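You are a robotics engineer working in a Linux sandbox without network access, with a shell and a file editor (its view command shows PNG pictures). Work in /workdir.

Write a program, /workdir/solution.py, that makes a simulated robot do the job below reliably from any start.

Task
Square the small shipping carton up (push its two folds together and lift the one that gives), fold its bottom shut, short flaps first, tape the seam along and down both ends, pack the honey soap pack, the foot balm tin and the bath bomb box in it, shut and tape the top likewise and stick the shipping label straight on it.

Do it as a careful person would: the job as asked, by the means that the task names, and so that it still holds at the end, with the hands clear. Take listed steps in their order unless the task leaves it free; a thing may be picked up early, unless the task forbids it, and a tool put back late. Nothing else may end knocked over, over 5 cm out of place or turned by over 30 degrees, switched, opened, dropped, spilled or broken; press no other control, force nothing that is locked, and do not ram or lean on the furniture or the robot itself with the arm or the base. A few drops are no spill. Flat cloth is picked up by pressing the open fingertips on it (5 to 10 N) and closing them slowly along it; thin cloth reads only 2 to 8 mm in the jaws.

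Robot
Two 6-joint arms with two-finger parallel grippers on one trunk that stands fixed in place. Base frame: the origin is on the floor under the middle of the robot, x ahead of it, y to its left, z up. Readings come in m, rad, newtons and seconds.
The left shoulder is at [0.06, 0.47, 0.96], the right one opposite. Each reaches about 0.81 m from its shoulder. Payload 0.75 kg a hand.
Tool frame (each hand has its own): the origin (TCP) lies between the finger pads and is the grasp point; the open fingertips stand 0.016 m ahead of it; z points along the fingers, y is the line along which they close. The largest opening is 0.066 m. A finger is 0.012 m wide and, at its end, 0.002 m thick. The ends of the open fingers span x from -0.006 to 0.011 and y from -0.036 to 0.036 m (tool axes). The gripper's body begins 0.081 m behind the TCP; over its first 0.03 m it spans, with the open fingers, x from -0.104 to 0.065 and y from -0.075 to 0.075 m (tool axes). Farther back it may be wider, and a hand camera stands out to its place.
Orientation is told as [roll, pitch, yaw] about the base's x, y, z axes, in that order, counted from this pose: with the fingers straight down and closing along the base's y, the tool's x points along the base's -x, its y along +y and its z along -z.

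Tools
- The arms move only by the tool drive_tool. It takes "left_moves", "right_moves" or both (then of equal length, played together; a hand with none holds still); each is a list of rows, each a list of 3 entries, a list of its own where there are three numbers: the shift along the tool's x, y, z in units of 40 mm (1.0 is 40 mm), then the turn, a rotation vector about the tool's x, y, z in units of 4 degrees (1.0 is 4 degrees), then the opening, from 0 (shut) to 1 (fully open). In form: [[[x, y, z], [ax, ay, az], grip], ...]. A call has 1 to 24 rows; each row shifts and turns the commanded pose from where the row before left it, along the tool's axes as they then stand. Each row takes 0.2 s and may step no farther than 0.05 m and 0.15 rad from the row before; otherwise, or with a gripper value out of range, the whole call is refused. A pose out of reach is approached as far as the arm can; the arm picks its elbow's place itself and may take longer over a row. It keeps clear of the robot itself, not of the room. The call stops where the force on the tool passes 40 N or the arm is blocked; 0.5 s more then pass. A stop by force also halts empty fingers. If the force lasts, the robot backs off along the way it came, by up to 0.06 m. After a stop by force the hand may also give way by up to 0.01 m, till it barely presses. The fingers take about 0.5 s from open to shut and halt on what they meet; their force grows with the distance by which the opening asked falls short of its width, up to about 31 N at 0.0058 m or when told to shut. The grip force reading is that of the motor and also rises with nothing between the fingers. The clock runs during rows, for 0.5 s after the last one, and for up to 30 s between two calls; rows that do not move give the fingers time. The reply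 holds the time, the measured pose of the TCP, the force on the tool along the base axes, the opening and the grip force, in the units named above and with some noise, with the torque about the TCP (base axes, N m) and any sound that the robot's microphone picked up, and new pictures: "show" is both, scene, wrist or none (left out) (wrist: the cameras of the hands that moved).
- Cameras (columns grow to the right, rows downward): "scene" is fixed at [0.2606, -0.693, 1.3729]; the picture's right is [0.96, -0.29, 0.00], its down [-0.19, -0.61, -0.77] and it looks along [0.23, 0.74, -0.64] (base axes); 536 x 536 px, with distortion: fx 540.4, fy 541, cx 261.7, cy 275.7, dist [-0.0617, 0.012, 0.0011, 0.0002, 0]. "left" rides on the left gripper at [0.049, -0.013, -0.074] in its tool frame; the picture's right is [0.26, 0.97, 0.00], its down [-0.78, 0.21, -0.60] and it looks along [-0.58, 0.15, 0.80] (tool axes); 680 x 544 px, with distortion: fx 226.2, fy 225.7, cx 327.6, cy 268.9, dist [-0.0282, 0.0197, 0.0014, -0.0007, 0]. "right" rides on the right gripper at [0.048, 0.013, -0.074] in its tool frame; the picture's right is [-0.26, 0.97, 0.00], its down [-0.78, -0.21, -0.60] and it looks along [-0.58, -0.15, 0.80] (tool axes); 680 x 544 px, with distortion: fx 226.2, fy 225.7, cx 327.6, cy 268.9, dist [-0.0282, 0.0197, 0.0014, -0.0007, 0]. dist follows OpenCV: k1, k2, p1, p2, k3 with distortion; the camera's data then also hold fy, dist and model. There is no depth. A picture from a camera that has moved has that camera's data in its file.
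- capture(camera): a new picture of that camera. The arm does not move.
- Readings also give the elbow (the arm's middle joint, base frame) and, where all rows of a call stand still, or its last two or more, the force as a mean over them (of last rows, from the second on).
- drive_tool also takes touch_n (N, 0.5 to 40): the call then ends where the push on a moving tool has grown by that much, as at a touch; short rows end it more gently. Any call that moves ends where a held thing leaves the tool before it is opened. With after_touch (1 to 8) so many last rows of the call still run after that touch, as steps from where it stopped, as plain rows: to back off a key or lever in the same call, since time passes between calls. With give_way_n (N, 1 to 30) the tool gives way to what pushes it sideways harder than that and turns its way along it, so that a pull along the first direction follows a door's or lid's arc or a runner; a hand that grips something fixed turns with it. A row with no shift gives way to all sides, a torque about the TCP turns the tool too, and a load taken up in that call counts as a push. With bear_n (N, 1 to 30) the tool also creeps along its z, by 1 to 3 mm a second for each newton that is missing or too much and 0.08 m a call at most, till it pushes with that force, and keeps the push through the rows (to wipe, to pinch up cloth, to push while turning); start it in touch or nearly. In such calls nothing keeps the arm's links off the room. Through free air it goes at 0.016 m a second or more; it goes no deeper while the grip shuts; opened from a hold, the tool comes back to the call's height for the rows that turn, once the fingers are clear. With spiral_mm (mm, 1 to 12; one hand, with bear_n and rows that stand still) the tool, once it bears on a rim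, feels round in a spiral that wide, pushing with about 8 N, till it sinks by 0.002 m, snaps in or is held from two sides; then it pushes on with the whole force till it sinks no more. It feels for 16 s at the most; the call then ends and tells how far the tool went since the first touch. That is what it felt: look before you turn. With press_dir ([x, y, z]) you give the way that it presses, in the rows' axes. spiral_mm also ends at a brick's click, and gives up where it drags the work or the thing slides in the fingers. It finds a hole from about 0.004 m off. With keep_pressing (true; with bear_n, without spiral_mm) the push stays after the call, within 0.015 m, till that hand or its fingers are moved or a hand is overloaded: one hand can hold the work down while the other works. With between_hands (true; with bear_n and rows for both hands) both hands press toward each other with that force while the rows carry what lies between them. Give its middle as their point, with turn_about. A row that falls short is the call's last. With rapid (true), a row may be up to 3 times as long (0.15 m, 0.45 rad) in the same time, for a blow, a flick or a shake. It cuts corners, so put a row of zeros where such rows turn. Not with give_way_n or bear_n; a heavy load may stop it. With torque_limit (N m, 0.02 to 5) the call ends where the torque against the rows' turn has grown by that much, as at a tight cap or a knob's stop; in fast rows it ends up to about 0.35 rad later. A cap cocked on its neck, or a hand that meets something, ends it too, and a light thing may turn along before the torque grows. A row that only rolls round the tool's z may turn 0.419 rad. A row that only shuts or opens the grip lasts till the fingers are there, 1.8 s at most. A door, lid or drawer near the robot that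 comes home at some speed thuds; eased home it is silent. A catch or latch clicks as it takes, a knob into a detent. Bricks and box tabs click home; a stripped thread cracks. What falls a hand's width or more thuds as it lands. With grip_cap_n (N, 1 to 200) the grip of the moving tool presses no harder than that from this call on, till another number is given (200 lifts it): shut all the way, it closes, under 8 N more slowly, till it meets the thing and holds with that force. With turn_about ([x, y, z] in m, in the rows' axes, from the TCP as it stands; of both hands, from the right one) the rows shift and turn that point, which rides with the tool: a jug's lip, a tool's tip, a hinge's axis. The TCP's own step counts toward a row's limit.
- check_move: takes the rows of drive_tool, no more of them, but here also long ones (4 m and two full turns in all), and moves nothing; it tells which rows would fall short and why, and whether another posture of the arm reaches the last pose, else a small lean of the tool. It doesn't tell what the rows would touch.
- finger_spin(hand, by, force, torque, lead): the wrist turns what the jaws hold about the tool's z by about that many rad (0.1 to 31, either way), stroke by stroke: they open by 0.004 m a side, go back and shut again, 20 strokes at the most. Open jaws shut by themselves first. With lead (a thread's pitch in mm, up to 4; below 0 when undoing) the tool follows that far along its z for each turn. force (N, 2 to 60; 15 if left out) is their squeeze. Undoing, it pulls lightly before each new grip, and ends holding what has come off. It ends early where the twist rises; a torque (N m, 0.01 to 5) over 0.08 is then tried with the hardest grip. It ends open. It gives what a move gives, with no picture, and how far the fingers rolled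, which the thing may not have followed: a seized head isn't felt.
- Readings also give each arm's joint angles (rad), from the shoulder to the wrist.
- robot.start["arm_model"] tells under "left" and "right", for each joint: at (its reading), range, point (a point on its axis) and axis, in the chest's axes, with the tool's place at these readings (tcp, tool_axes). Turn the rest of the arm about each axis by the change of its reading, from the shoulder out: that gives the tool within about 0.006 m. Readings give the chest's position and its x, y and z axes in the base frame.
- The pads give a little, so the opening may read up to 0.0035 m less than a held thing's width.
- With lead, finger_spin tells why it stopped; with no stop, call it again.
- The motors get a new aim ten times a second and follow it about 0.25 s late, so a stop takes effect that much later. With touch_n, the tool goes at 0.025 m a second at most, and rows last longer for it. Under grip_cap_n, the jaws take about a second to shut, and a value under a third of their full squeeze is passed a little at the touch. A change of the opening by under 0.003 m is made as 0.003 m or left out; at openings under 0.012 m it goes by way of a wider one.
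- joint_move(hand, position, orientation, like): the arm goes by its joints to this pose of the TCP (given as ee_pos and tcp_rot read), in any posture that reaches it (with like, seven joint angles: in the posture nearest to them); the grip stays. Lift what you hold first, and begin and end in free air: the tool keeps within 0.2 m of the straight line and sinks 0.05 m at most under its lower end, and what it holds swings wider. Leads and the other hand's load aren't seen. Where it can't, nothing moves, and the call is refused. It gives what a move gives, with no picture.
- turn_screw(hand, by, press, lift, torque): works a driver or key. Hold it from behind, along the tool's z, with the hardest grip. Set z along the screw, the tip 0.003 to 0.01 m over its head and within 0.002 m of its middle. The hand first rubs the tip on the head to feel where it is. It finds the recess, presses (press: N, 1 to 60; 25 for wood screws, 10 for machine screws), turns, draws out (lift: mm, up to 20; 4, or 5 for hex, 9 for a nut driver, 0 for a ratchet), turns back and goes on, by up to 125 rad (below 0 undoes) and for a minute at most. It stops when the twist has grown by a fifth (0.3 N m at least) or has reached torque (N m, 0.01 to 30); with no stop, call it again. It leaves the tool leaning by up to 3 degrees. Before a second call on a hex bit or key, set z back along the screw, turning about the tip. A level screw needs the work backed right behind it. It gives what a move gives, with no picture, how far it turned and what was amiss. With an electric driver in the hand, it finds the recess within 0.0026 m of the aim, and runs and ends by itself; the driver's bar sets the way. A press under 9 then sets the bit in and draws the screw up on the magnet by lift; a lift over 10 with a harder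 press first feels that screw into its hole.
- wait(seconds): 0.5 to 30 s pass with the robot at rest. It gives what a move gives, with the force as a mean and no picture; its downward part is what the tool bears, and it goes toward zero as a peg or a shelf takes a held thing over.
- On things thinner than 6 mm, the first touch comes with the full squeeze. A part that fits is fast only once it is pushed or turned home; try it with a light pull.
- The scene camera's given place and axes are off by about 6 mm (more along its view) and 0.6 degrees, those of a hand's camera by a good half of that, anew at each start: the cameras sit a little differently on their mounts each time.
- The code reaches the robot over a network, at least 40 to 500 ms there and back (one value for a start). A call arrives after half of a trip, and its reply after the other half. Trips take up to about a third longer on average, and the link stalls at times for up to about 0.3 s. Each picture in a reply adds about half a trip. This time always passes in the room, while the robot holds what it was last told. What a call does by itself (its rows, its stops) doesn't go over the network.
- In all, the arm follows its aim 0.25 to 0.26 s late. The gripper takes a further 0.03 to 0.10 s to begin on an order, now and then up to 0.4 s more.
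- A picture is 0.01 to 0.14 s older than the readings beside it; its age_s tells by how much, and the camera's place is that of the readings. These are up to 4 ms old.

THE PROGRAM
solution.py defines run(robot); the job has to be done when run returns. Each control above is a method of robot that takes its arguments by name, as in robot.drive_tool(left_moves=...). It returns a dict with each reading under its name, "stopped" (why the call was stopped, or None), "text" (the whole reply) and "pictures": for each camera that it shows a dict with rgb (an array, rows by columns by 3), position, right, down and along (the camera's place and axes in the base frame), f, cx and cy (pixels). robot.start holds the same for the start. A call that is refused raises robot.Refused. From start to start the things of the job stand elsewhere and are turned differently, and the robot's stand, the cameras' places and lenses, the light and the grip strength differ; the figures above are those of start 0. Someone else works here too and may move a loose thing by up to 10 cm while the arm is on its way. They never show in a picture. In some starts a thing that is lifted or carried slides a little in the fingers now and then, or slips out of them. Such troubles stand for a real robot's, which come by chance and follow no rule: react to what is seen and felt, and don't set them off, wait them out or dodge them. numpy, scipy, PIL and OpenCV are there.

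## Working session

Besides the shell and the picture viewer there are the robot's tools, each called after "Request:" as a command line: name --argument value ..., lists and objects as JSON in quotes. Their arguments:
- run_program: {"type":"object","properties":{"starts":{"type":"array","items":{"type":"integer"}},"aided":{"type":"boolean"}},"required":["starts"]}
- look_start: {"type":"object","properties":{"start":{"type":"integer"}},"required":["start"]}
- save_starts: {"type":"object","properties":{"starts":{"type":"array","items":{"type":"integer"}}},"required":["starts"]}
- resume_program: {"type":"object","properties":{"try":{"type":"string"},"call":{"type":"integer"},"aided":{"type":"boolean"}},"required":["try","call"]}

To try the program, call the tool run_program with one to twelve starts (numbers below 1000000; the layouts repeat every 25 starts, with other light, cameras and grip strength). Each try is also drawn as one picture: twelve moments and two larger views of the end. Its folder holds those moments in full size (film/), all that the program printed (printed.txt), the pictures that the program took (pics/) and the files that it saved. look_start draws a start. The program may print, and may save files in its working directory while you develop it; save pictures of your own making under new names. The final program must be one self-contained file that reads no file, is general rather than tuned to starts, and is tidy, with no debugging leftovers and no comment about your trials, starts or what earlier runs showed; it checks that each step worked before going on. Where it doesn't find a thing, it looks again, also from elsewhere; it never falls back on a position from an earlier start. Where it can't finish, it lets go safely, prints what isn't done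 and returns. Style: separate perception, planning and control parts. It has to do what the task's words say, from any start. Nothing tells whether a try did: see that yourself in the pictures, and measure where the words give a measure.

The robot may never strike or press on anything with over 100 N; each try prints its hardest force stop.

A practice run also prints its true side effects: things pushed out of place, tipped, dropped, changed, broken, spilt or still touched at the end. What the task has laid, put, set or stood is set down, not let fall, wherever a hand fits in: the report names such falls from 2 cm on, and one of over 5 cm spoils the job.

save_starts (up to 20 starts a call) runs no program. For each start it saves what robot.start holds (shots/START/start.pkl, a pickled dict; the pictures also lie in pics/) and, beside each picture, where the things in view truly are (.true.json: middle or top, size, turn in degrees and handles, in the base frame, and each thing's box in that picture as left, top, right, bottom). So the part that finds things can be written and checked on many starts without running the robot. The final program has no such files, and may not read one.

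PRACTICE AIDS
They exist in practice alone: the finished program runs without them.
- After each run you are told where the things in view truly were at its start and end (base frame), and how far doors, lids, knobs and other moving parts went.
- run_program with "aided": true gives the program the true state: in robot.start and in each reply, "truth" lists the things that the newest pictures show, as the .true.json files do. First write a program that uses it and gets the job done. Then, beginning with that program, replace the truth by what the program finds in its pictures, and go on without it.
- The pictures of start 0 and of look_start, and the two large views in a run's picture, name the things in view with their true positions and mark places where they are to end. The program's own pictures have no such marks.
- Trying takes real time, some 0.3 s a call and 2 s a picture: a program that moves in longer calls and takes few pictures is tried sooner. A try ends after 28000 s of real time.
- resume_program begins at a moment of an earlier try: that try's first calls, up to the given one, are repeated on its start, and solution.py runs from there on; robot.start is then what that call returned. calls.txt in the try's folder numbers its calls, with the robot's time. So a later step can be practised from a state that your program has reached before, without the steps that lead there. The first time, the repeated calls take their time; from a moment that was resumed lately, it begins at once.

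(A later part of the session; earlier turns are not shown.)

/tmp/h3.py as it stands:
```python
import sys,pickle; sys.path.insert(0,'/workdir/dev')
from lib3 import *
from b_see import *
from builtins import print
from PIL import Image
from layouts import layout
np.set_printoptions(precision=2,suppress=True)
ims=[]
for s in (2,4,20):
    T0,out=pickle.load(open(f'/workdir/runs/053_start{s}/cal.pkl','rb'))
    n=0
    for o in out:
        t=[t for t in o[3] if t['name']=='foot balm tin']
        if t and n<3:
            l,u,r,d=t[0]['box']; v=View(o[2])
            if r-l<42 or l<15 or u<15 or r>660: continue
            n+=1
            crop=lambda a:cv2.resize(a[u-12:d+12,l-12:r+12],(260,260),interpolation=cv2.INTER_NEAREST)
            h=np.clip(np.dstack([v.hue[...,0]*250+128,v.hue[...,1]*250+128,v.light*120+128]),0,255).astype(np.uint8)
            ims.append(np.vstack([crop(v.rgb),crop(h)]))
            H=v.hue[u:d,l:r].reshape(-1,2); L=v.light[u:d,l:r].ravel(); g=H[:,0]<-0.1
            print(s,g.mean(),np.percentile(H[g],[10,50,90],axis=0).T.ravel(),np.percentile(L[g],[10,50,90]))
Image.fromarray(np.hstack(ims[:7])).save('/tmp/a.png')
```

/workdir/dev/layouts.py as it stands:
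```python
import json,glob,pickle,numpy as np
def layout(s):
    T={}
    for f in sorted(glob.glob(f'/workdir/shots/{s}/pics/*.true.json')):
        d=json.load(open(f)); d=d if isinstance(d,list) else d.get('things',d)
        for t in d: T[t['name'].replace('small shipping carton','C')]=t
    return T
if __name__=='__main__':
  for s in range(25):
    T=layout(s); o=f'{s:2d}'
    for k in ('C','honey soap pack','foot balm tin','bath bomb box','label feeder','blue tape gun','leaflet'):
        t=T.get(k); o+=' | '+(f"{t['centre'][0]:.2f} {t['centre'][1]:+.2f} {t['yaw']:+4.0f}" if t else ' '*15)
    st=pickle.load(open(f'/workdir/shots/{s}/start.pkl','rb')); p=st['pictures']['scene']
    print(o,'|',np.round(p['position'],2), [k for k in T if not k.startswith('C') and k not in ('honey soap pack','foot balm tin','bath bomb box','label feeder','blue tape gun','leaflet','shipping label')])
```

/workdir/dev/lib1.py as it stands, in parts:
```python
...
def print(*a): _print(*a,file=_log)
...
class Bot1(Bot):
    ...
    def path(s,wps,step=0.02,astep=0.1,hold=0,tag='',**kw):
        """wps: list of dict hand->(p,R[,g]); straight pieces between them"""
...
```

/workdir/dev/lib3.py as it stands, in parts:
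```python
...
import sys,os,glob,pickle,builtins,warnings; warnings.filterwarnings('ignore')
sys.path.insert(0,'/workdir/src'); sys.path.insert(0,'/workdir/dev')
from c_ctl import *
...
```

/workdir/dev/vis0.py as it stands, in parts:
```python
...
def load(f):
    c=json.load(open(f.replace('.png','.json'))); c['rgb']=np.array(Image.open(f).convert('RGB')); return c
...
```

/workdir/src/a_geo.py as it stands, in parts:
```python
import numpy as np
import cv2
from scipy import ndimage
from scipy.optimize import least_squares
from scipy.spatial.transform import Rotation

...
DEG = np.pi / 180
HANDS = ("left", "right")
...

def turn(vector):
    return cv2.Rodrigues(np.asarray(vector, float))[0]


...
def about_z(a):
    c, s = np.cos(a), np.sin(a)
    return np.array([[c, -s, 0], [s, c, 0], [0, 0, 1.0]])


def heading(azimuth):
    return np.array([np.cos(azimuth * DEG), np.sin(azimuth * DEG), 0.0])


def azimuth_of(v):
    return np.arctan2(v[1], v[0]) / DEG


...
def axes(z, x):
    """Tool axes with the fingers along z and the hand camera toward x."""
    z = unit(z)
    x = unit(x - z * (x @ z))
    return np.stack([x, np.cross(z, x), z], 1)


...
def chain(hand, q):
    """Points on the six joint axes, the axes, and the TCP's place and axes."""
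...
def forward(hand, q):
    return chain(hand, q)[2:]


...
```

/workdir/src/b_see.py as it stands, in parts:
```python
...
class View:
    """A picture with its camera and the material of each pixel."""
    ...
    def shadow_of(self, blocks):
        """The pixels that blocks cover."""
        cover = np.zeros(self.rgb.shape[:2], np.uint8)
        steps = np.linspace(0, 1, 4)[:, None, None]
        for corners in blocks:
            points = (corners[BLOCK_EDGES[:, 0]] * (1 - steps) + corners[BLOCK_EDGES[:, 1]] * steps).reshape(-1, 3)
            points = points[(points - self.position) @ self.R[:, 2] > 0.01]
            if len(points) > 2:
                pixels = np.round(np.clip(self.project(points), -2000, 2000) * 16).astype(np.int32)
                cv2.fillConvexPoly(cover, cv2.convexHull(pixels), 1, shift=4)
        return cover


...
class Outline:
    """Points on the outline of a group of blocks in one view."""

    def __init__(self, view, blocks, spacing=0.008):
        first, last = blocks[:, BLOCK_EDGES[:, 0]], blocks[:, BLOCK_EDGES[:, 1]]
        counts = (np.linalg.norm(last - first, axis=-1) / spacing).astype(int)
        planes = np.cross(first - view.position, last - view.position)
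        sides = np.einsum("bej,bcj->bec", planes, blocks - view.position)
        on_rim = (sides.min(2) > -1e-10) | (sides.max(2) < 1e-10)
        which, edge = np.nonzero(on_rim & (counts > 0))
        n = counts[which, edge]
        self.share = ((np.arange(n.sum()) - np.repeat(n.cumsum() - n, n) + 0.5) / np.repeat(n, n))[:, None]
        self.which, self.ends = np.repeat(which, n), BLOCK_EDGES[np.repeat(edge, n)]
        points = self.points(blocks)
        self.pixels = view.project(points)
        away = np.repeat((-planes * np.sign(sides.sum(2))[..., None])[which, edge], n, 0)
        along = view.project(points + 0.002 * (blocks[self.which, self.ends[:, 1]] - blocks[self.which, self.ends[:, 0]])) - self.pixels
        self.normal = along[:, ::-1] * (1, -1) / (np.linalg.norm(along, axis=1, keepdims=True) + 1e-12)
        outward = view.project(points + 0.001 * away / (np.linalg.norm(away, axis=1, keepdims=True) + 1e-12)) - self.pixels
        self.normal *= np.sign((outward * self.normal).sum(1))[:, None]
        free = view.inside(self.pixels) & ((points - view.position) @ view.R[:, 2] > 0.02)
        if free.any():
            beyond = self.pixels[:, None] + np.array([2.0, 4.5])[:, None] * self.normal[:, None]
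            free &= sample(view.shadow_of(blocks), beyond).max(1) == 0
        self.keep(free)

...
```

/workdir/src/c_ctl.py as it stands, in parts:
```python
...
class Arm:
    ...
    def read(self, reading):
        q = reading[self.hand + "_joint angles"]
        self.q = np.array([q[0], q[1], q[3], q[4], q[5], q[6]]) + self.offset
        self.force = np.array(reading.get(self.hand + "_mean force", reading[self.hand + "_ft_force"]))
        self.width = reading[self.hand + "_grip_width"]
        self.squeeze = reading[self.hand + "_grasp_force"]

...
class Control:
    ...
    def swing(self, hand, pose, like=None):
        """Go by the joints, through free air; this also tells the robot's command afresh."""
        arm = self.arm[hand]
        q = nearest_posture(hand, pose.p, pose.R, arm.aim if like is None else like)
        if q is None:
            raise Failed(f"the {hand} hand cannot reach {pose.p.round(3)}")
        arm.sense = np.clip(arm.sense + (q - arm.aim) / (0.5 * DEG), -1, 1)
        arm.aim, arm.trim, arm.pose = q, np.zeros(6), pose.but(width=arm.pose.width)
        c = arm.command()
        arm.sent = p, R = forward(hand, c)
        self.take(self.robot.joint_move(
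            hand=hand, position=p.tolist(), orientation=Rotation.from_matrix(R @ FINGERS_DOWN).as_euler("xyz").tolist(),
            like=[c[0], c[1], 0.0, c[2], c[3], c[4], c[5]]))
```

View /tmp/a.png

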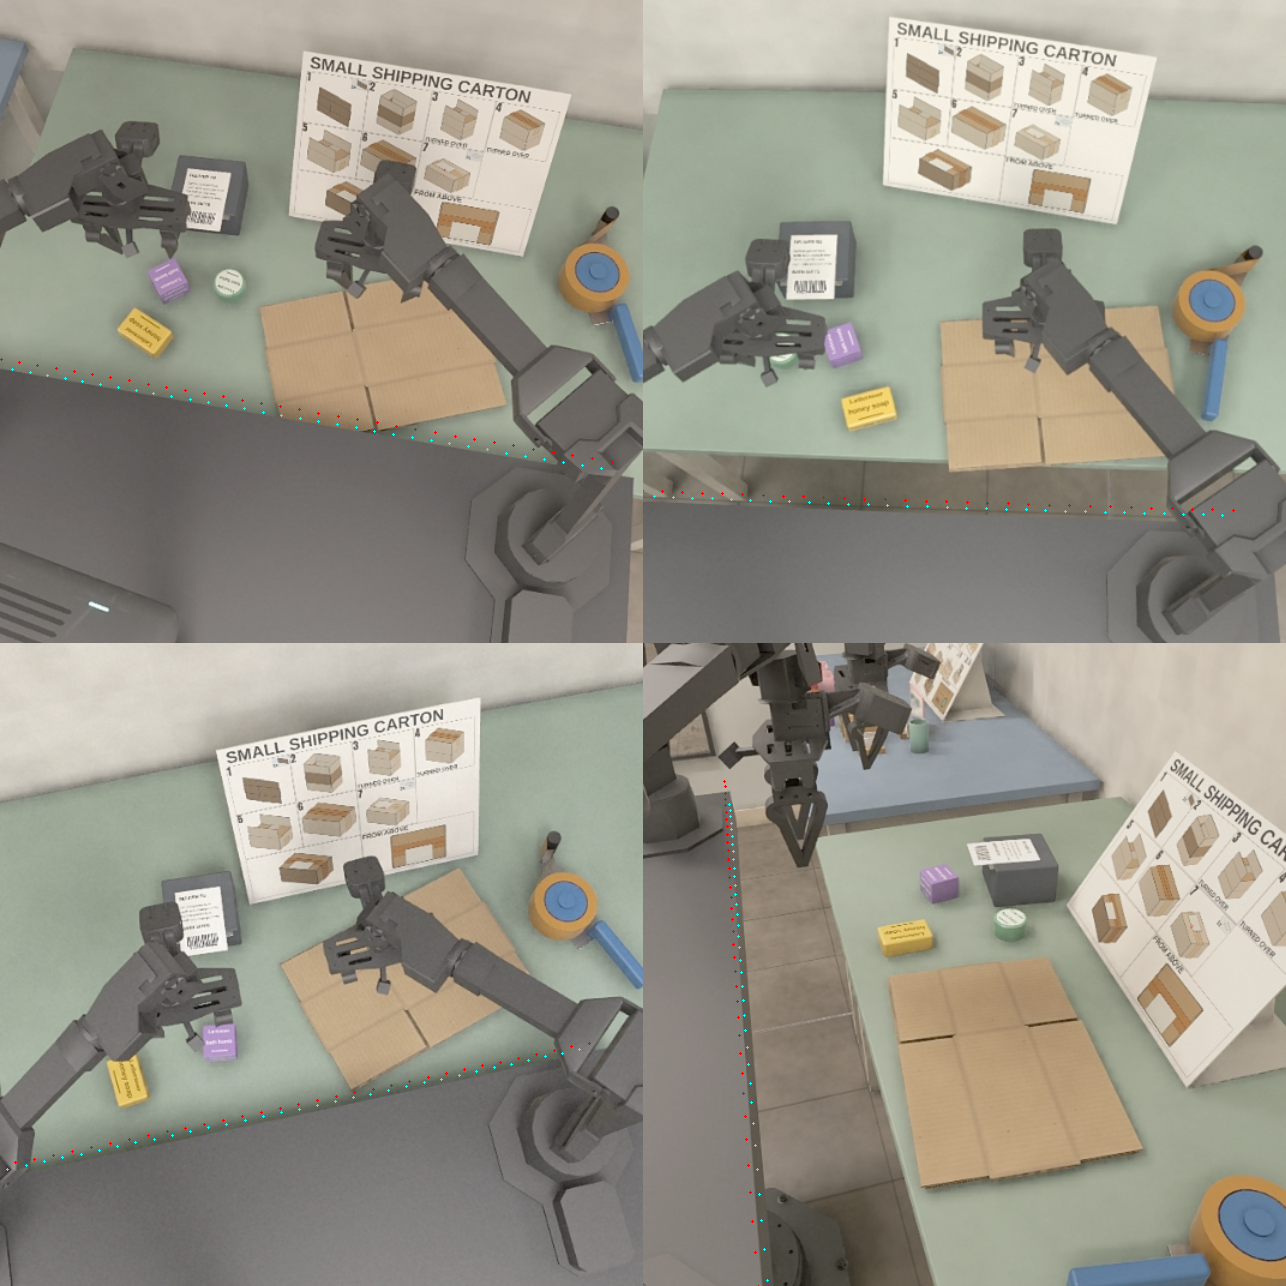

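```bash
cd /tmp && sed -i 's/for o in out:/for o in out[1:]:/; s/r-l<42/r-l<30/' h3.py && python3 h3.py
```

```text
Traceback (most recent call last):
  File "/tmp/h3.py", line 15, in <module>
    l,u,r,d=t[0]['box']; v=View(o[2])
            ~~~~^^^^^^^
KeyError: 'box'
```

View /tmp/a.png

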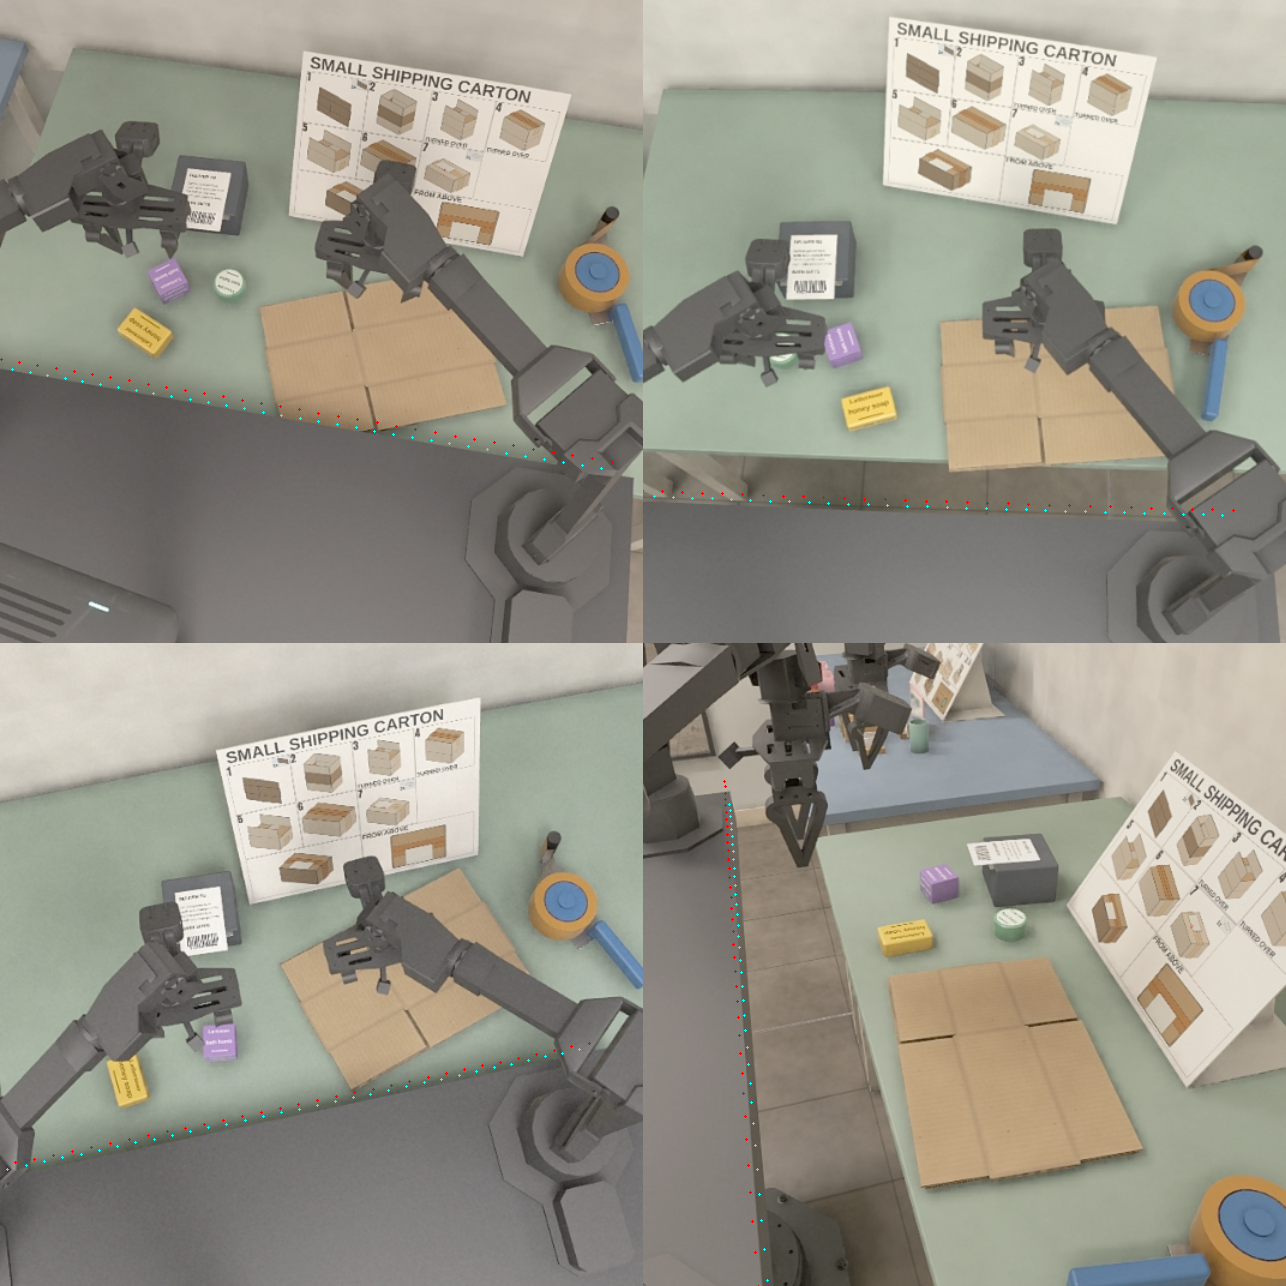

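```bash
cat > /tmp/h3.py <<'E'
import sys,pickle,json,glob; sys.path.insert(0,'/workdir/dev')
from lib3 import *
from b_see import *
from builtins import print
from PIL import Image
np.set_printoptions(precision=2,suppress=True)
ims=[]
for s in range(25):
    st=pickle.load(open(f'/workdir/shots/{s}/start.pkl','rb'))
    for cam in ('left','scene'):
        d=json.load(open(f'/workdir/shots/{s}/pics/000_{cam}.true.json')); d=d if isinstance(d,list) else d.get('things',d)
        t=[t for t in d if t['name']=='foot balm tin']
        if not t: continue
        l,u,r,d=t[0]['box']; v=View(st['pictures'][cam])
        if (cam=='scene' and s not in (0,1,9,21)) or l<15 or u<15 or r>660: continue
        crop=lambda a:cv2.resize(a[u-12:d+12,l-12:r+12],(150,150),interpolation=cv2.INTER_NEAREST)
        h=np.clip(np.dstack([v.hue[...,0]*250+128,v.hue[...,1]*250+128,v.light*120+128]),0,255).astype(np.uint8)
        ims.append(np.vstack([crop(v.rgb),crop(h)]))
        H=v.hue[u:d,l:r].reshape(-1,2); L=v.light[u:d,l:r].ravel(); g=H[:,0]<-0.1
        if g.any() and len(ims)<10: print(s,cam,g.mean().round(2),np.percentile(H[g],[10,50,90],axis=0).T.ravel(),np.percentile(L[g],[10,50,90]),np.percentile(L,[75,90]))
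Image.fromarray(np.hstack(ims[:10])).save('/tmp/a.png')
E
cd /tmp && python3 h3.py
```

```text
Traceback (most recent call last):
  File "/tmp/h3.py", line 14, in <module>
    l,u,r,d=t[0]['box']; v=View(st['pictures'][cam])
            ~~~~^^^^^^^
KeyError: 'box'
```

```bash
cd /tmp && sed -i "s/if t\['name'\]=='foot balm tin'\]/if t['name']=='foot balm tin' and 'box' in t]/" h3.py && python3 h3.py && head -c 600 /workdir/shots/2/pics/000_left.true.json
```

```text
0 scene 0.45 [-0.25 -0.22 -0.12  0.07  0.15  0.19] [-0.7  -0.46 -0.1 ] [0.4  0.51]
1 left 0.23 [-0.23 -0.18 -0.11  0.06  0.09  0.13] [-0.45 -0.31 -0.02] [0.38 0.4 ]
1 scene 0.39 [-0.25 -0.21 -0.12  0.05  0.11  0.15] [-0.5  -0.39 -0.12] [0.44 0.55]
2 left 0.21 [-0.22 -0.17 -0.11  0.06  0.09  0.11] [-0.43 -0.24 -0.  ] [0.48 0.54]
3 left 0.13 [-0.17 -0.13 -0.11  0.05  0.07  0.09] [-0.21 -0.07  0.04] [0.52 0.56]
4 left 0.31 [-0.26 -0.23 -0.13  0.07  0.12  0.14] [-0.59 -0.38 -0.07] [0.45 0.61]
5 left 0.21 [-0.23 -0.18 -0.11  0.07  0.11  0.14] [-0.43 -0.29 -0.02] [0.45 0.53]
7 left 0.24 [-0.23 -0.18 -0.11  0.07  0.1   0.13] [-0.48 -0.38 -0.08] [0.41 0.47]
8 left 0.22 [-0.24 -0.19 -0.11  0.06  0.1   0.12] [-0.4  -0.28  0.06] [0.54 0.62]
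{"time_s": 0.0, "things": [{"name": "small shipping carton", "centre": [0.445, -0.145, 0.742], "size": [0.22, 0.101, 0.004], "yaw": -90.0, "tilt": 0, "foot_top_z": [0.74, 0.743], "box": [93, 139, 222, 210]}, {"name": "honey soap pack", "centre": [0.461, 0.181, 0.754], "size": [0.08, 0.05, 0.028], "yaw": 15.0, "tilt": 0, "foot_top_z": [0.74, 0.768], "box": [334, 220, 366, 267]}, {"name": "small shipping carton inside", "top": [0.4, -0.145, 0.818], "size": [0.208, 0.138], "yaw": -90.0}, {"name": "foot balm tin", "centre": [0.426, 0.086, 0.756], "size": [0.054, 0.054, 0.031], "yaw": -16.0, "tilt"
```

View /tmp/a.png

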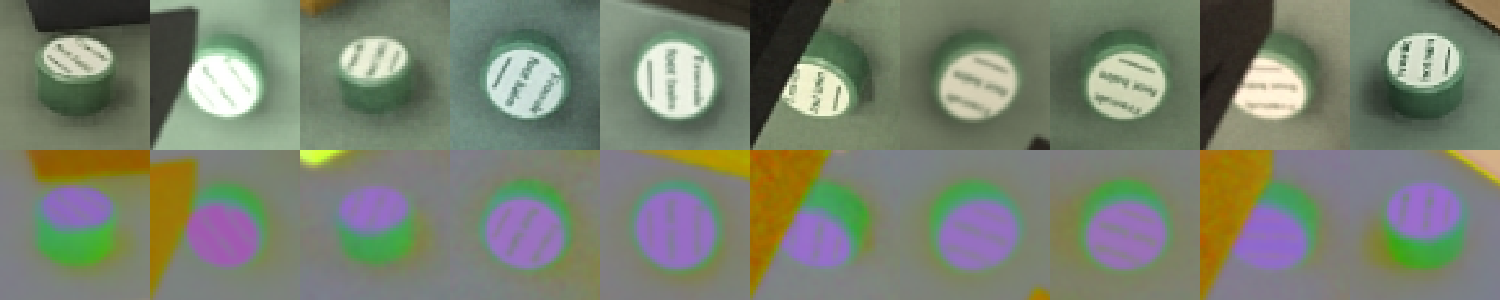

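```bash
cd /workdir && mkdir -p old && cp -r src old/src1 && sed -i "s#/workdir/src'#/workdir/old/src1'#" dev/lib3.py && rm src/b_see.py src/c_ctl.py && python3 - <<'E'
s=open('/workdir/src/a_geo.py').read()
s=s.replace("import numpy as np\nimport cv2\nfrom scipy import ndimage\nfrom scipy.optimize import least_squares\n","import copy\nimport itertools\n\nimport cv2\nimport numpy as np\n")
s=s.replace('''def turn(vector):''','''def cross(a, b):
    return np.array([a[1] * b[2] - a[2] * b[1], a[2] * b[0] - a[0] * b[2], a[0] * b[1] - a[1] * b[0]])


def turn(vector):''')
s=s.replace("np.cross(z, x), z], 1)","cross(z, x), z], 1)")
open('/workdir/src/a_geo.py','w').write(s)
E
cat > src/b_things.py <<'E'
from a_geo import *

# ======================================================================
# The things of the job, as groups of blocks
# ======================================================================

TABLE = 0.74
CARD = 0.0035
LENGTH, WIDTH, FLAP = 0.22, 0.15, 0.076
RIGHT, LEFT, FAR, NEAR = range(4)
HINGE_HEIGHT = np.array([0.0505, 0.0505, 0.047, 0.047])
CORNER_SIGNS = np.array(list(itertools.product((-1.0, 1.0), repeat=3)))
BLOCK_EDGES = np.array([(a, a + bit) for a in range(8) for bit in (1, 2, 4) if not a & bit])


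def block(centre, *halves):
    """The eight corners of a block with these half edges."""
    return centre + CORNER_SIGNS @ np.array(halves)


def box(x, y, z):
    """A block between these limits, given in mm."""
    low, high = np.array([x, y, z]).T / 1000
    return block((low + high) / 2, *np.diag(high - low) / 2)


def drum(x, y, radius, z):
    """An upright cylinder made of blocks, given in mm."""
    side = radius * np.tan(np.pi / 16)
    return [box((-radius, radius), (-side, side), z) @ about_z(k * np.pi / 8) + np.array([x, y, 0]) / 1000
            for k in range(8)]


class Thing:
    """A rigid thing with its place p and axes R."""

    def __init__(self, name, colours, shape, symmetry=360):
        self.name, self.colours, self.shape, self.symmetry = name, colours, np.array(shape), symmetry
        self.p, self.R = np.zeros(3), np.eye(3)

    def blocks(self):
        return self.p + self.shape @ self.R.T

    def at(self, p, R=None):
        twin = copy.copy(self)
        twin.p, twin.R = np.array(p, float), self.R if R is None else R
        return twin

    def moved(self, step):
        return self.at(self.p + step[:3], turn(step[3:6]) @ self.R)

    def resting(self, level=TABLE):
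        return self.at(self.p + (level - self.blocks()[..., 2].min()) * Z)

    def carried(self, start, end):
        """The thing after the hand that holds it has gone from one pose to another."""
        Q = end.R @ start.R.T
        return self.at(end.p + Q @ (self.p - start.p), Q @ self.R)

    @property
    def middle(self):
        return self.p

    @property
    def top(self):
        return self.blocks()[..., 2].max()

    def centred(self, place, R=None):
        """The thing with its middle above a place of the table."""
        twin = self.at(self.p, R)
        return twin.at(twin.p + np.append(place[:2] - twin.middle[:2], 0))


class Carton(Thing):
    """Four walls and eight flaps. Its x runs along the seam, its z toward the flaps that are worked on.

    The angles, in degrees, are the fold between the right and the near wall (90: square), the upper
    flaps and the lower flaps (0: in line with their wall, 90: shut).
    """

    def __init__(self):
        super().__init__("carton", ("card", "tape"), [], 180)
        self.angles = np.array([2.0] + [0.0] * 8)

    def bent(self, index, value):
        twin = copy.copy(self)
        twin.angles = self.angles.copy()
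        twin.angles[index] = value
        return twin

    def folded(self, side, angle):
        return self.bent(1 + np.asarray(side), angle)

    def flap(self, side):
        return self.angles[1 + np.asarray(side)]

    def moved(self, step):
        return super().moved(step).bent(slice(None), self.angles + step[6:] / DEG)

    @property
    def fold(self):
        return self.angles[0]

    @property
    def across(self):
        return self.R @ heading(self.fold)

    @property
    def middle(self):
        return self.p + WIDTH / 2 * self.across

    def wall(self, side):
        """The middle of a wall's inner face, the wall's direction and its outward normal."""
        seam, across = self.R[:, 0], self.across
        place, along = ((-WIDTH * across, seam), (WIDTH * across, -seam),
                        (LENGTH * seam, across), (-LENGTH * seam, -across))[side]
        return self.middle + place / 2, along, cross(along, self.R[:, 2])

    def hinge(self, side):
        """The middle of an upper flap's hinge, the hinge's direction and the wall's outward normal."""
        place, along, out = self.wall(side)
        return place + out * CARD / 2 + HINGE_HEIGHT[side] * self.R[:, 2], along, out

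    def blocks(self):
        found = np.empty((3, 4, 8, 3))
        for side in range(4):
            place, along, out = self.wall(side)
            place, half = place + out * CARD / 2, (LENGTH if side < FAR else WIDTH) / 2
            found[0, side] = block(place, along * half, self.R[:, 2] * HINGE_HEIGHT[side], out * CARD / 2)
            for row, up in ((1, self.R[:, 2]), (2, -self.R[:, 2])):
                a = self.angles[4 * row - 3 + side] * DEG
                way = np.cos(a) * up - np.sin(a) * out
                found[row, side] = block(place + HINGE_HEIGHT[side] * up + way * FLAP / 2, along * (half - CARD),
                                         way * FLAP / 2, cross(along, way) * CARD / 2)
        return found.reshape(12, 8, 3)

    def lying(self, place, azimuth):
        """The carton on its right wall, with the seam along an azimuth."""
        seam = heading(azimuth)
        return self.centred(place, np.stack([seam, Z, cross(seam, Z)], 1)).resting()

    def standing(self, place, azimuth):
        return self.centred(place, about_z(azimuth * DEG)).resting()

    @property
    def azimuth(self):
        return azimuth_of(self.R[:, 0])


SOAP = Thing("honey soap pack", ("yellow",), [box((-40, 40), (-25, 25), (-14, 14))], 180)
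BOMB = Thing("bath bomb box", ("purple",), [box((-26, 26), (-26, 26), (-21, 21))], 90)
TIN = Thing("foot balm tin", ("green", "white"), drum(0, 0, 26.5, (-15.5, 15.5)), 0)
GOODS = (SOAP, BOMB, TIN)

# The label's x runs from its free end into the feeder.
LABEL = Thing("label", ("white",), [box((-57, 57), (-38, 38), (-0.1, 0.1))], 180)
LABEL_LEVEL = TABLE + 0.075
FEEDER = Thing("feeder", (), [box((-33, 85), (-60, 60), (-75, 0)), box((-57, 57), (-38, 38), (-1, 1))])

# The tape gun's origin is in its roller; x runs from the handle to the nose, y toward the tape roll.
GUN = Thing("tape gun", ("blue", "tape"), drum(-102, 58, 55, (-25, 25)) + [box((-295, -170), (23, 43), (-16, 16))])
GUN_NOSE = np.array([box((-50, 12), (-12, 28), (-29, 29))])

LEAFLET = Thing("leaflet", ("white", "card", "tape"),
                [block(np.array([0, 0, 0.1325]), 0.21 * Y, np.array([0.07, 0, 0.1325]), np.array([0.001, 0, -0.0005]))], 0)
E
cat > src/c_see.py <<'E'
from b_things import *

# ======================================================================
# Perception: things and cameras fitted to outlines in the pictures
# ======================================================================

# Hue of each material as (log R/G, log G/B), counted from that of the table top.
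HUES = {"table": (0.0, 0.0), "card": (0.34, 0.2), "yellow": (0.36, 0.88), "purple": (0.36, -0.53),
        "grey": (0.14, -0.09), "blue": (-0.27, -0.5), "tape": (0.62, 0.6), "floor": (0.24, 0.0),
        "green": (-0.2, 0.11)}

# How far a thing may be from where it is expected: shift (m), turn and a carton's angles (rad).
ON_TABLE = np.array([0.1, 0.1, 0.0003, 0.1 * DEG, 0.1 * DEG, 40 * DEG])
IN_HAND = np.array([0.01, 0.01, 0.01, 8 * DEG, 8 * DEG, 8 * DEG])
FLAT_CARD = np.array([0.3] + [0.1] * 8) * DEG
PIXEL_NOISE = 2.0


def sample(image, pixels):
    return cv2.remap(image, pixels[..., 0].astype(np.float32), pixels[..., 1].astype(np.float32),
                     cv2.INTER_LINEAR, borderMode=cv2.BORDER_REPLICATE)


def disc(radius):
    return cv2.getStructuringElement(cv2.MORPH_ELLIPSE, (2 * radius + 1, 2 * radius + 1))


class View:
    """A picture with its camera and the material of each pixel; q are the joint readings of its arm."""

    def __init__(self, camera, picture, q=None, table_hue=None):
        self.camera, self.q = camera, q
        u, _, v = np.linalg.svd(np.array([picture["right"], picture["down"], picture["along"]]).T)
        self.position, self.R = self.told = np.array(picture["position"], float), u @ v
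        self.focal = np.array([picture["f"], picture.get("fy", picture["f"])])
        self.middle = np.array([picture["cx"], picture["cy"]])
        self.lens = np.array(picture.get("dist", np.zeros(5)), float)
        self.logs = np.log(cv2.GaussianBlur(np.asarray(picture["rgb"], np.float32), (0, 0), 0.8) + 4)
        hue, light = self.logs[..., :2] - self.logs[..., 1:], self.logs.mean(2)
        green = (hue[..., 0] < -0.01) & (hue[..., 1] > hue[..., 0] + 0.16) & (light > np.log(55))
        plain = green.sum() > 500
        self.table_hue = np.median(hue[green], 0) if table_hue is None and plain else table_hue
        hue = hue - (0 if self.table_hue is None else self.table_hue)
        light = light - (np.median(light[green]) if plain else np.log(120))
        nearest = np.argmin([2 * (hue[..., 0] - a) ** 2 + (hue[..., 1] - b) ** 2 for a, b in HUES.values()], 0)
        self.masks = {name: nearest == k for k, name in enumerate(HUES)}
        pale = self.masks["grey"] | self.masks["floor"]
        self.dark = (light < -0.55) & (pale | (light < -1.2))
        self.masks["white"] = pale & (light > 0.05)
        self.hidden = self.dark.astype(np.float32)
        self.bodies = {}

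    def body(self, colours):
        """How much each pixel belongs to a thing of these colours."""
        if colours not in self.bodies:
            mask = (np.any([self.masks[c] for c in colours], 0) & ~self.dark).astype(np.uint8)
            if "white" in colours:
                mask = cv2.morphologyEx(mask, cv2.MORPH_CLOSE, disc(3))
            self.bodies[colours] = cv2.GaussianBlur(mask.astype(np.float32), (0, 0), 0.8)
        return self.bodies[colours]

    def project(self, points):
        local = (points - self.position) @ self.R
        depth = np.maximum(local[..., 2], 0.01)
        x, y = local[..., 0] / depth, local[..., 1] / depth
        k1, k2, p1, p2, k3 = self.lens
        r2 = np.minimum(x * x + y * y, 4.0)
        gain = 1 + r2 * (k1 + r2 * (k2 + r2 * k3))
        bent = np.stack([x * gain + 2 * p1 * x * y + p2 * (r2 + 2 * x * x),
                         y * gain + 2 * p2 * x * y + p1 * (r2 + 2 * y * y)], -1)
        return bent * self.focal + self.middle

    def on_level(self, pixel, height):
        flat = cv2.undistortPoints(((pixel - self.middle) / self.focal).reshape(1, 1, 2), np.eye(3), self.lens)
        ray = self.R @ np.append(flat, 1)
        return self.position + ray * (height - self.position[2]) / min(ray[2], -1e-3)

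    def inside(self, pixels, margin=3):
        return ((pixels > margin) & (pixels < np.array(self.dark.shape[::-1]) - 1 - margin)).all(-1)

    def shadow_of(self, blocks):
        """The pixels that blocks cover."""
        cover = np.zeros(self.dark.shape, np.uint8)
        steps = np.linspace(0, 1, 4)[:, None, None, None]
        points = (blocks[:, BLOCK_EDGES[:, 0]] * (1 - steps) + blocks[:, BLOCK_EDGES[:, 1]] * steps).swapaxes(0, 1)
        ahead = (points - self.position) @ self.R[:, 2] > 0.01
        for pixels, front in zip(np.round(np.clip(self.project(points), -2000, 2000) * 16).astype(np.int32), ahead):
            if front.sum() > 2:
                cv2.fillConvexPoly(cover, cv2.convexHull(pixels[front]), 1, shift=4)
        return cover


class Outline:
    """Points on the outline of a group of blocks in one view."""

    def __init__(self, view, blocks, spacing=0.008):
        self.view = view
        first, last = blocks[:, BLOCK_EDGES[:, 0]], blocks[:, BLOCK_EDGES[:, 1]]
        counts = (np.linalg.norm(last - first, axis=-1) / spacing).astype(int)
        planes = np.cross(first - view.position, last - view.position)
        sides = np.einsum("bej,bcj->bec", planes, blocks - view.position)
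        which, edge = np.nonzero(((sides.min(2) > -1e-10) | (sides.max(2) < 1e-10)) & (counts > 0))
        n = counts[which, edge]
        self.share = ((np.arange(n.sum()) - np.repeat(n.cumsum() - n, n) + 0.5) / np.repeat(n, n))[:, None]
        self.which, self.ends = np.repeat(which, n), BLOCK_EDGES[np.repeat(edge, n)]
        points = self.points(blocks)
        self.pixels = view.project(points)
        along = view.project(points + 0.002 * np.repeat((last - first)[which, edge], n, 0)) - self.pixels
        away = np.repeat((-planes * np.sign(sides.sum(2))[..., None])[which, edge], n, 0)
        outward = view.project(points + 0.001 * away / (np.linalg.norm(away, axis=1, keepdims=True) + 1e-12))
        self.normal = along[:, ::-1] * (1, -1) / (np.linalg.norm(along, axis=1, keepdims=True) + 1e-12)
        self.normal *= np.sign(((outward - self.pixels) * self.normal).sum(1))[:, None]
        self.keep(view.inside(self.pixels) & ((points - view.position) @ view.R[:, 2] > 0.02))
        if len(self.pixels):
            self.keep(sample(view.shadow_of(blocks), self.beside([2.0, 4.5])).max(1) == 0)

    def points(self, blocks):
        first, last = (blocks[..., self.which, end, :] for end in self.ends.T)
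        return first * (1 - self.share) + last * self.share

    def beside(self, offsets):
        return self.pixels[:, None] + np.asarray(offsets)[:, None] * self.normal[:, None]

    def keep(self, chosen):
        for name in ("share", "which", "ends", "pixels", "normal"):
            setattr(self, name, getattr(self, name)[chosen])

    def match(self, colours, reach):
        """Move the points to the nearest edge of a body of these colours, and drop those without one."""
        if not len(self.pixels):
            return
        offsets = np.arange(-reach - 4, reach + 5)
        pixels = self.beside(offsets)
        blind = np.maximum(sample(self.view.hidden, pixels) * (colours != LABEL.colours), ~self.view.inside(pixels, 1))
        windows = np.lib.stride_tricks.sliding_window_view(sample(self.view.body(colours), pixels), 9, 1)
        contrast = windows @ np.array([0, 1, 1, 0.5, 0, -0.5, -1, -1, 0]) / 2.5
        contrast *= np.lib.stride_tricks.sliding_window_view(blind, 9, 1)[..., 6:].min(2) < 0.5
        index = np.arange(len(pixels))
        best = (contrast * (1 - 0.5 * np.abs(offsets[4:-4]) / (reach + 1))).argmax(1)
        self.pixels = self.pixels + (offsets[4:-4][best] + windows[index, best][:, 2:7].sum(1) - 2.5)[:, None] * self.normal
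        self.keep(contrast[index, best] > 0.55)

    def miss(self, points):
        return ((self.view.project(points) - self.pixels) * self.normal).sum(-1)


class Rig:
    """How the joints and cameras truly stand against their readings: five groups of six numbers."""

    JOINTS = np.array([1.5, 0.4, 0.4, 3.0, 2.0, 3.0]) * DEG
    MOUNT = np.array([0.004] * 3 + [0.35 * DEG] * 3)
    SPREAD = np.concatenate([JOINTS, MOUNT, JOINTS, MOUNT, 2 * MOUNT])

    def __init__(self):
        self.errors = np.zeros(30)

    def offset(self, hand):
        return self.errors[12 * HANDS.index(hand):][:6].copy()

    def place(self, view):
        """Put the view's camera where it truly was, and note how each error shifts and turns it."""
        position, R = view.told
        view.shifts, view.turns = np.zeros((30, 3)), np.zeros((30, 3))
        k = 24
        if view.camera in HANDS:
            k = 12 * HANDS.index(view.camera) + 6
            read_p, read_R = forward(view.camera, view.q)
            points, lines, true_p, true_R = chain(view.camera, view.q + self.offset(view.camera))
            position, R = true_p + true_R @ read_R.T @ (position - read_p), true_R @ read_R.T @ R
            view.shifts[k - 6:k], view.turns[k - 6:k] = np.cross(lines, position - points), lines
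        view.position, view.R = position + R @ self.errors[k:k + 3], R @ turn(self.errors[k + 3:k + 6])
        view.shifts[k:k + 3] = view.turns[k + 3:k + 6] = R.T
        return view


def refine(things, spreads, views, reaches, rig=None):
    """Things moved onto their outlines; with a rig, that is corrected along with them."""
    starts = np.cumsum([0] + [len(spread) for spread in spreads])
    firmness = np.concatenate(list(spreads) + ([rig.SPREAD] if rig else [])) ** -2.0
    total = np.concatenate([np.zeros(starts[-1])] + ([rig.errors] if rig else []))
    for reach in reaches:
        slopes, misses = [np.zeros((0, len(total)))], [np.zeros(0)]
        for thing, first, last in zip(things, starts, starts[1:]):
            blocks = thing.blocks()
            changes = np.array([thing.moved(step).blocks() - blocks for step in 1e-4 * np.eye(last - first)]) / 1e-4
            for view in views:
                outline = Outline(view, blocks)
                outline.match(thing.colours, reach)
                points = outline.points(blocks)
                misses.append(outline.miss(points))
                rise = (outline.miss(points + 1e-4 * np.eye(3)[:, None]) - misses[-1]).T / 1e-4
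                slopes.append(np.zeros((len(points), len(total))))
                slopes[-1][:, first:last] = (outline.points(changes) * rise).sum(2).T
                if rig:
                    slopes[-1][:, starts[-1]:] = -rise @ view.shifts.T - np.cross(points - view.position, rise) @ view.turns.T
        slopes, misses, step = np.concatenate(slopes), np.concatenate(misses), np.zeros(len(total))
        noise = max(PIXEL_NOISE, reach / 2)
        for _ in range(5):
            weighted = slopes.T / (1 + ((misses + slopes @ step) / (0.3 * reach)) ** 2) / noise ** 2
            step = -np.linalg.solve(weighted @ slopes + np.diag(firmness), weighted @ misses + firmness * total)
        total += step
        things = [thing.moved(step[first:last]) for thing, first, last in zip(things, starts, starts[1:])]
        if rig:
            rig.errors = total[starts[-1]:].copy()
            for view in views:
                rig.place(view)
    return things


def agreement(thing, views):
    """The share of the thing's visible outline that the pictures bear out."""
    blocks, found, wanted = thing.blocks(), 0, 0
    for view in views:
        outline = Outline(view, blocks)
        if len(outline.pixels):
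            if thing.colours != LABEL.colours:
                outline.keep(sample(view.hidden, outline.beside([-3.0, 0.0, 3.0])).max(1) < 0.5)
            wanted += len(outline.pixels)
            outline.match(thing.colours, 3)
            found += (np.abs(outline.miss(outline.points(blocks))) < 2.5).sum()
    return found / (wanted + 5)


def sightings(thing, views):
    """Places over the table where a patch of the thing's colours has about the thing's size."""
    places = []
    for view in views:
        mask = cv2.morphologyEx((view.body(thing.colours) > 0.5).astype(np.uint8), cv2.MORPH_OPEN, disc(2))
        _, _, stats, centres = cv2.connectedComponentsWithStats(mask)
        for area, centre in zip(stats[1:, 4], centres[1:]):
            place = view.on_level(centre, thing.blocks()[..., 2].mean())
            if area > 60 and 0.15 < place[0] < 0.85 and abs(place[1]) < 0.8:
                ratio = area / max(1, view.shadow_of(thing.centred(place).blocks()).sum())
                if 0.3 < ratio < 2.5:
                    places.append((abs(np.log(ratio)), place))
    distinct = []
    for _, place in sorted(places, key=lambda entry: entry[0]):
        if all(np.linalg.norm(place - other) > 0.03 for other in distinct):
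            distinct.append(place)
    return distinct[:4]


def best_fit(guesses, spread, views):
    """The guess that fits the pictures best, refined, and its agreement with them."""
    rough = [refine([guess], [spread], views, (24, 14, 8))[0] for guess in guesses]
    if not rough:
        return None, 0.0
    if len(rough) > 1:
        rough.sort(key=lambda thing: -agreement(thing, views))
    thing = refine(rough[:1], [spread], views, (10, 6, 4, 3))[0]
    return thing, agreement(thing, views)


def guesses_for(thing, views):
    """The thing, resting as it does, at each of its sightings and turned every way."""
    middle = thing.blocks().mean((0, 1)) - thing.middle
    return [thing.centred(place - Q @ middle, Q @ thing.R) for place in sightings(thing, views)
            for Q in [about_z(a * DEG) for a in range(0, max(thing.symmetry, 1), 30)]]
E
cat > dev/tr.py <<'E'
"""truth helpers for the new src"""
import sys,pickle,json,glob,time; sys.path.insert(0,'/workdir/src'); sys.path.insert(0,'/workdir/dev')
import numpy as np
np.set_printoptions(precision=3,suppress=True,linewidth=200)
def truth(lst): return {t['name'].replace('small shipping carton','C'):t for t in lst or []}
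def overlay(view,things,rgb=None,k=1):
    import cv2
    from c_see import Outline
    im=np.clip(np.exp(view.logs)-4,0,255).astype(np.uint8) if rgb is None else rgb.copy()
    im=cv2.resize(im,None,fx=k,fy=k)
    for t in things:
        for u in Outline(view,t.blocks(),0.004).pixels: cv2.circle(im,tuple(np.round((u+0.5)*k-0.5).astype(int).tolist()),0 if k<1.5 else 1,(255,0,0),-1)
    return im
def sheet(ims,cols,w=450,path='/tmp/a.png'):
    import cv2
    from PIL import Image
    ims=[cv2.resize(i,(w,int(i.shape[0]*w/i.shape[1])),interpolation=cv2.INTER_AREA) for i in ims]; h=max(i.shape[0] for i in ims)
    W=np.zeros((h*((len(ims)+cols-1)//cols),w*cols,3),np.uint8)
    for n,i in enumerate(ims): W[h*(n//cols):h*(n//cols)+i.shape[0],w*(n%cols):w*(n%cols+1)]=i
    Image.fromarray(W).save(path)
E
cat > /tmp/c1.py <<'E'
import sys; sys.path.insert(0,'/workdir/dev')
from tr import *
from c_see import *
for s in (2,4,20):
    T0,out=pickle.load(open(f'/workdir/runs/053_start{s}/cal.pkl','rb')); T=truth(T0)
    t0=time.time(); rig=Rig()
    V=[rig.place(View(o[0],o[2],o[1])) for o in out]; print('views',time.time()-t0)
    base=[Carton().lying(np.zeros(3),-90),SOAP.resting(),BOMB.resting(),TIN.resting(),LABEL.resting(LABEL_LEVEL)]
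    spreads=[np.r_[ON_TABLE,FLAT_CARD]]+[ON_TABLE]*4
    found=[]
    for b,sp in zip(base,spreads):
        t,q=best_fit(guesses_for(b,V[:1]),sp,V[:1]); found.append(t); print(b.name,t and t.p,t and round(azimuth_of(t.R[:,0])),round(q,2))
    print('find',time.time()-t0)
    for name,sub in (('all',V),('a',V[:1]+V[1::4]),('b',V[:1]+V[2::4]),('c',V[:1]+V[3::3])):
        rig=Rig(); [rig.place(v) for v in V]; t0=time.time()
        th=refine(found,spreads,sub,(30,24,18,12,8,5,3,3),rig)
        print(name,len(sub),'%.1fs'%(time.time()-t0),'L',rig.offset('left')/DEG,'R',rig.offset('right')/DEG)
        print('   err',[tuple(((t.p-T[k]['centre'])*1e3).round(1)[:2].tolist()) for t,k in zip(th,('C','honey soap pack','bath bomb box','foot balm tin','shipping label')) if k in T],[round(agreement(t,sub),2) for t in th])
E
cd /tmp && python3 c1.py
```

```text
views 3.2257769107818604
carton [ 0.442 -0.141  0.744] -90 0.98
honey soap pack [0.46  0.191 0.754] 15 0.58
bath bomb box [0.327 0.112 0.761] 28 0.85
foot balm tin [0.424 0.091 0.756] -20 0.74
label [0.583 0.13  0.815] 0 0.9
find 3.515289545059204
all 45 2.9s L [-0.027 -0.153  0.152  0.469 -0.536 -0.425] R [-0.946  0.044 -0.21   2.075  1.138 -0.655]
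   err [(1.0, -0.5), (0.4, 5.7), (0.4, 1.1), (0.8, -0.0), (0.3, 0.2)] [np.float64(1.0), np.float64(0.56), np.float64(0.89), np.float64(0.89), np.float64(0.66)]
a 12 0.6s L [-0.041 -0.276  0.154  0.435 -0.517 -0.542] R [-1.033 -0.025 -0.137  1.977  1.097 -0.698]
   err [(1.5, -1.7), (1.3, 4.6), (1.0, 0.9), (1.7, -1.0), (1.5, -0.4)] [np.float64(1.0), np.float64(0.57), np.float64(0.88), np.float64(0.86), np.float64(0.85)]
b 12 0.7s L [-0.098 -0.41   0.615  0.492 -0.559 -0.341] R [-0.592 -0.256 -0.093  2.126  1.173 -0.297]
   err [(-0.8, 3.1), (0.5, 9.5), (-1.6, 4.3), (-1.2, 4.2), (-1.4, 4.9)] [np.float64(1.0), np.float64(0.58), np.float64(0.94), np.float64(0.88), np.float64(0.64)]
c 15 0.8s L [-0.039 -0.465  0.404  0.566 -0.516 -0.332] R [-0.861 -0.062 -0.1    2.053  1.185 -0.645]
   err [(-0.2, -0.3), (-3.3, 5.8), (-0.8, 1.7), (-0.5, 0.2), (-1.0, 1.5)] [np.float64(0.99), np.float64(0.47), np.float64(0.91), np.float64(0.9), np.float64(0.75)]
views 3.0782055854797363
carton [ 0.452 -0.175  0.743] -83 0.96
honey soap pack [0.449 0.2   0.754] 31 0.72
bath bomb box [0.465 0.017 0.761] 29 0.87
foot balm tin [ 0.623 -0.059  0.755] 37 0.66
label [0.574 0.108 0.815] -12 0.9
find 3.3594613075256348
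all 45 2.5s L [-0.134  0.132 -0.831  2.479 -1.272  2.605] R [-0.376  0.213 -0.191 -1.668  0.639  3.314]
   err [(2.7, -6.9), (8.8, 0.6), (5.1, -6.6), (4.3, -8.8), (7.5, -7.7)] [np.float64(0.98), np.float64(0.49), np.float64(0.87), np.float64(0.86), np.float64(0.56)]
a 12 0.6s L [-0.102 -0.168 -0.452  2.455 -1.269  2.912] R [-0.063  0.049  0.024 -1.771  0.581  3.381]
   err [(1.0, -6.5), (5.3, -4.5), (2.2, -5.7), (2.5, -7.4), (3.8, -6.7)] [np.float64(0.99), np.float64(0.65), np.float64(0.87), np.float64(0.79), np.float64(0.5)]
b 12 0.7s L [-0.115  0.282 -1.007  2.397 -1.276  2.776] R [-0.378  0.337 -0.352 -1.654  0.637  3.329]
   err [(3.3, -6.3), (5.1, -1.4), (6.0, -5.9), (4.5, -7.9), (7.3, -6.2)] [np.float64(0.99), np.float64(0.48), np.float64(0.87), np.float64(0.85), np.float64(0.67)]
c 15 0.8s L [-0.159  0.301 -0.985  2.665 -1.31   2.57 ] R [-0.357  0.133 -0.094 -1.647  0.615  3.331]
   err [(2.2, -7.2), (10.8, -2.5), (5.0, -6.3), (4.2, -8.6), (7.0, -7.3)] [np.float64(0.97), np.float64(0.56), np.float64(0.89), np.float64(0.85), np.float64(0.62)]
views 2.2001118659973145
carton [ 0.494 -0.136  0.743] -91 0.98
honey soap pack [0.518 0.236 0.754] 146 0.64
bath bomb box [0.421 0.114 0.761] 1 0.71
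foot balm tin [0.505 0.089 0.756] 7 0.75
label [0.646 0.17  0.815] -4 0.9
find 2.531301259994507
all 45 2.4s L [ 1.033  0.18  -0.659 -1.899 -2.293 -1.077] R [ 1.031  0.205 -0.413 -3.696 -1.266 -1.047]
   err [(8.9, -2.6), (9.4, 4.0), (8.3, -0.7), (8.7, -1.3), (8.4, -1.5)] [np.float64(0.98), np.float64(0.62), np.float64(0.88), np.float64(0.85), np.float64(0.71)]
a 12 0.6s L [ 1.113  0.199 -0.694 -1.831 -2.313 -0.995] R [ 0.986  0.111 -0.295 -3.702 -1.219 -1.112]
   err [(7.8, -3.6), (10.2, 1.3), (7.1, -1.7), (7.9, -1.4), (8.1, -1.8)] [np.float64(0.98), np.float64(0.71), np.float64(0.86), np.float64(0.81), np.float64(0.83)]
b 12 0.6s L [ 1.04  -0.292 -0.29  -1.761 -2.283 -1.292] R [ 0.836  0.322 -0.402 -3.684 -1.286 -1.067]
   err [(8.2, -4.2), (7.6, 0.5), (9.6, -1.8), (9.4, -1.8), (9.8, -3.4)] [np.float64(0.98), np.float64(0.69), np.float64(0.86), np.float64(0.83), np.float64(0.77)]
c 15 0.7s L [ 0.989  0.151 -0.655 -1.815 -2.331 -1.057] R [ 1.016  0.198 -0.397 -3.7   -1.257 -1.192]
   err [(8.5, -3.1), (8.1, 3.8), (7.8, -1.1), (8.8, -0.4), (7.8, -0.7)] [np.float64(0.98), np.float64(0.53), np.float64(0.88), np.float64(0.84), np.float64(0.65)]
```

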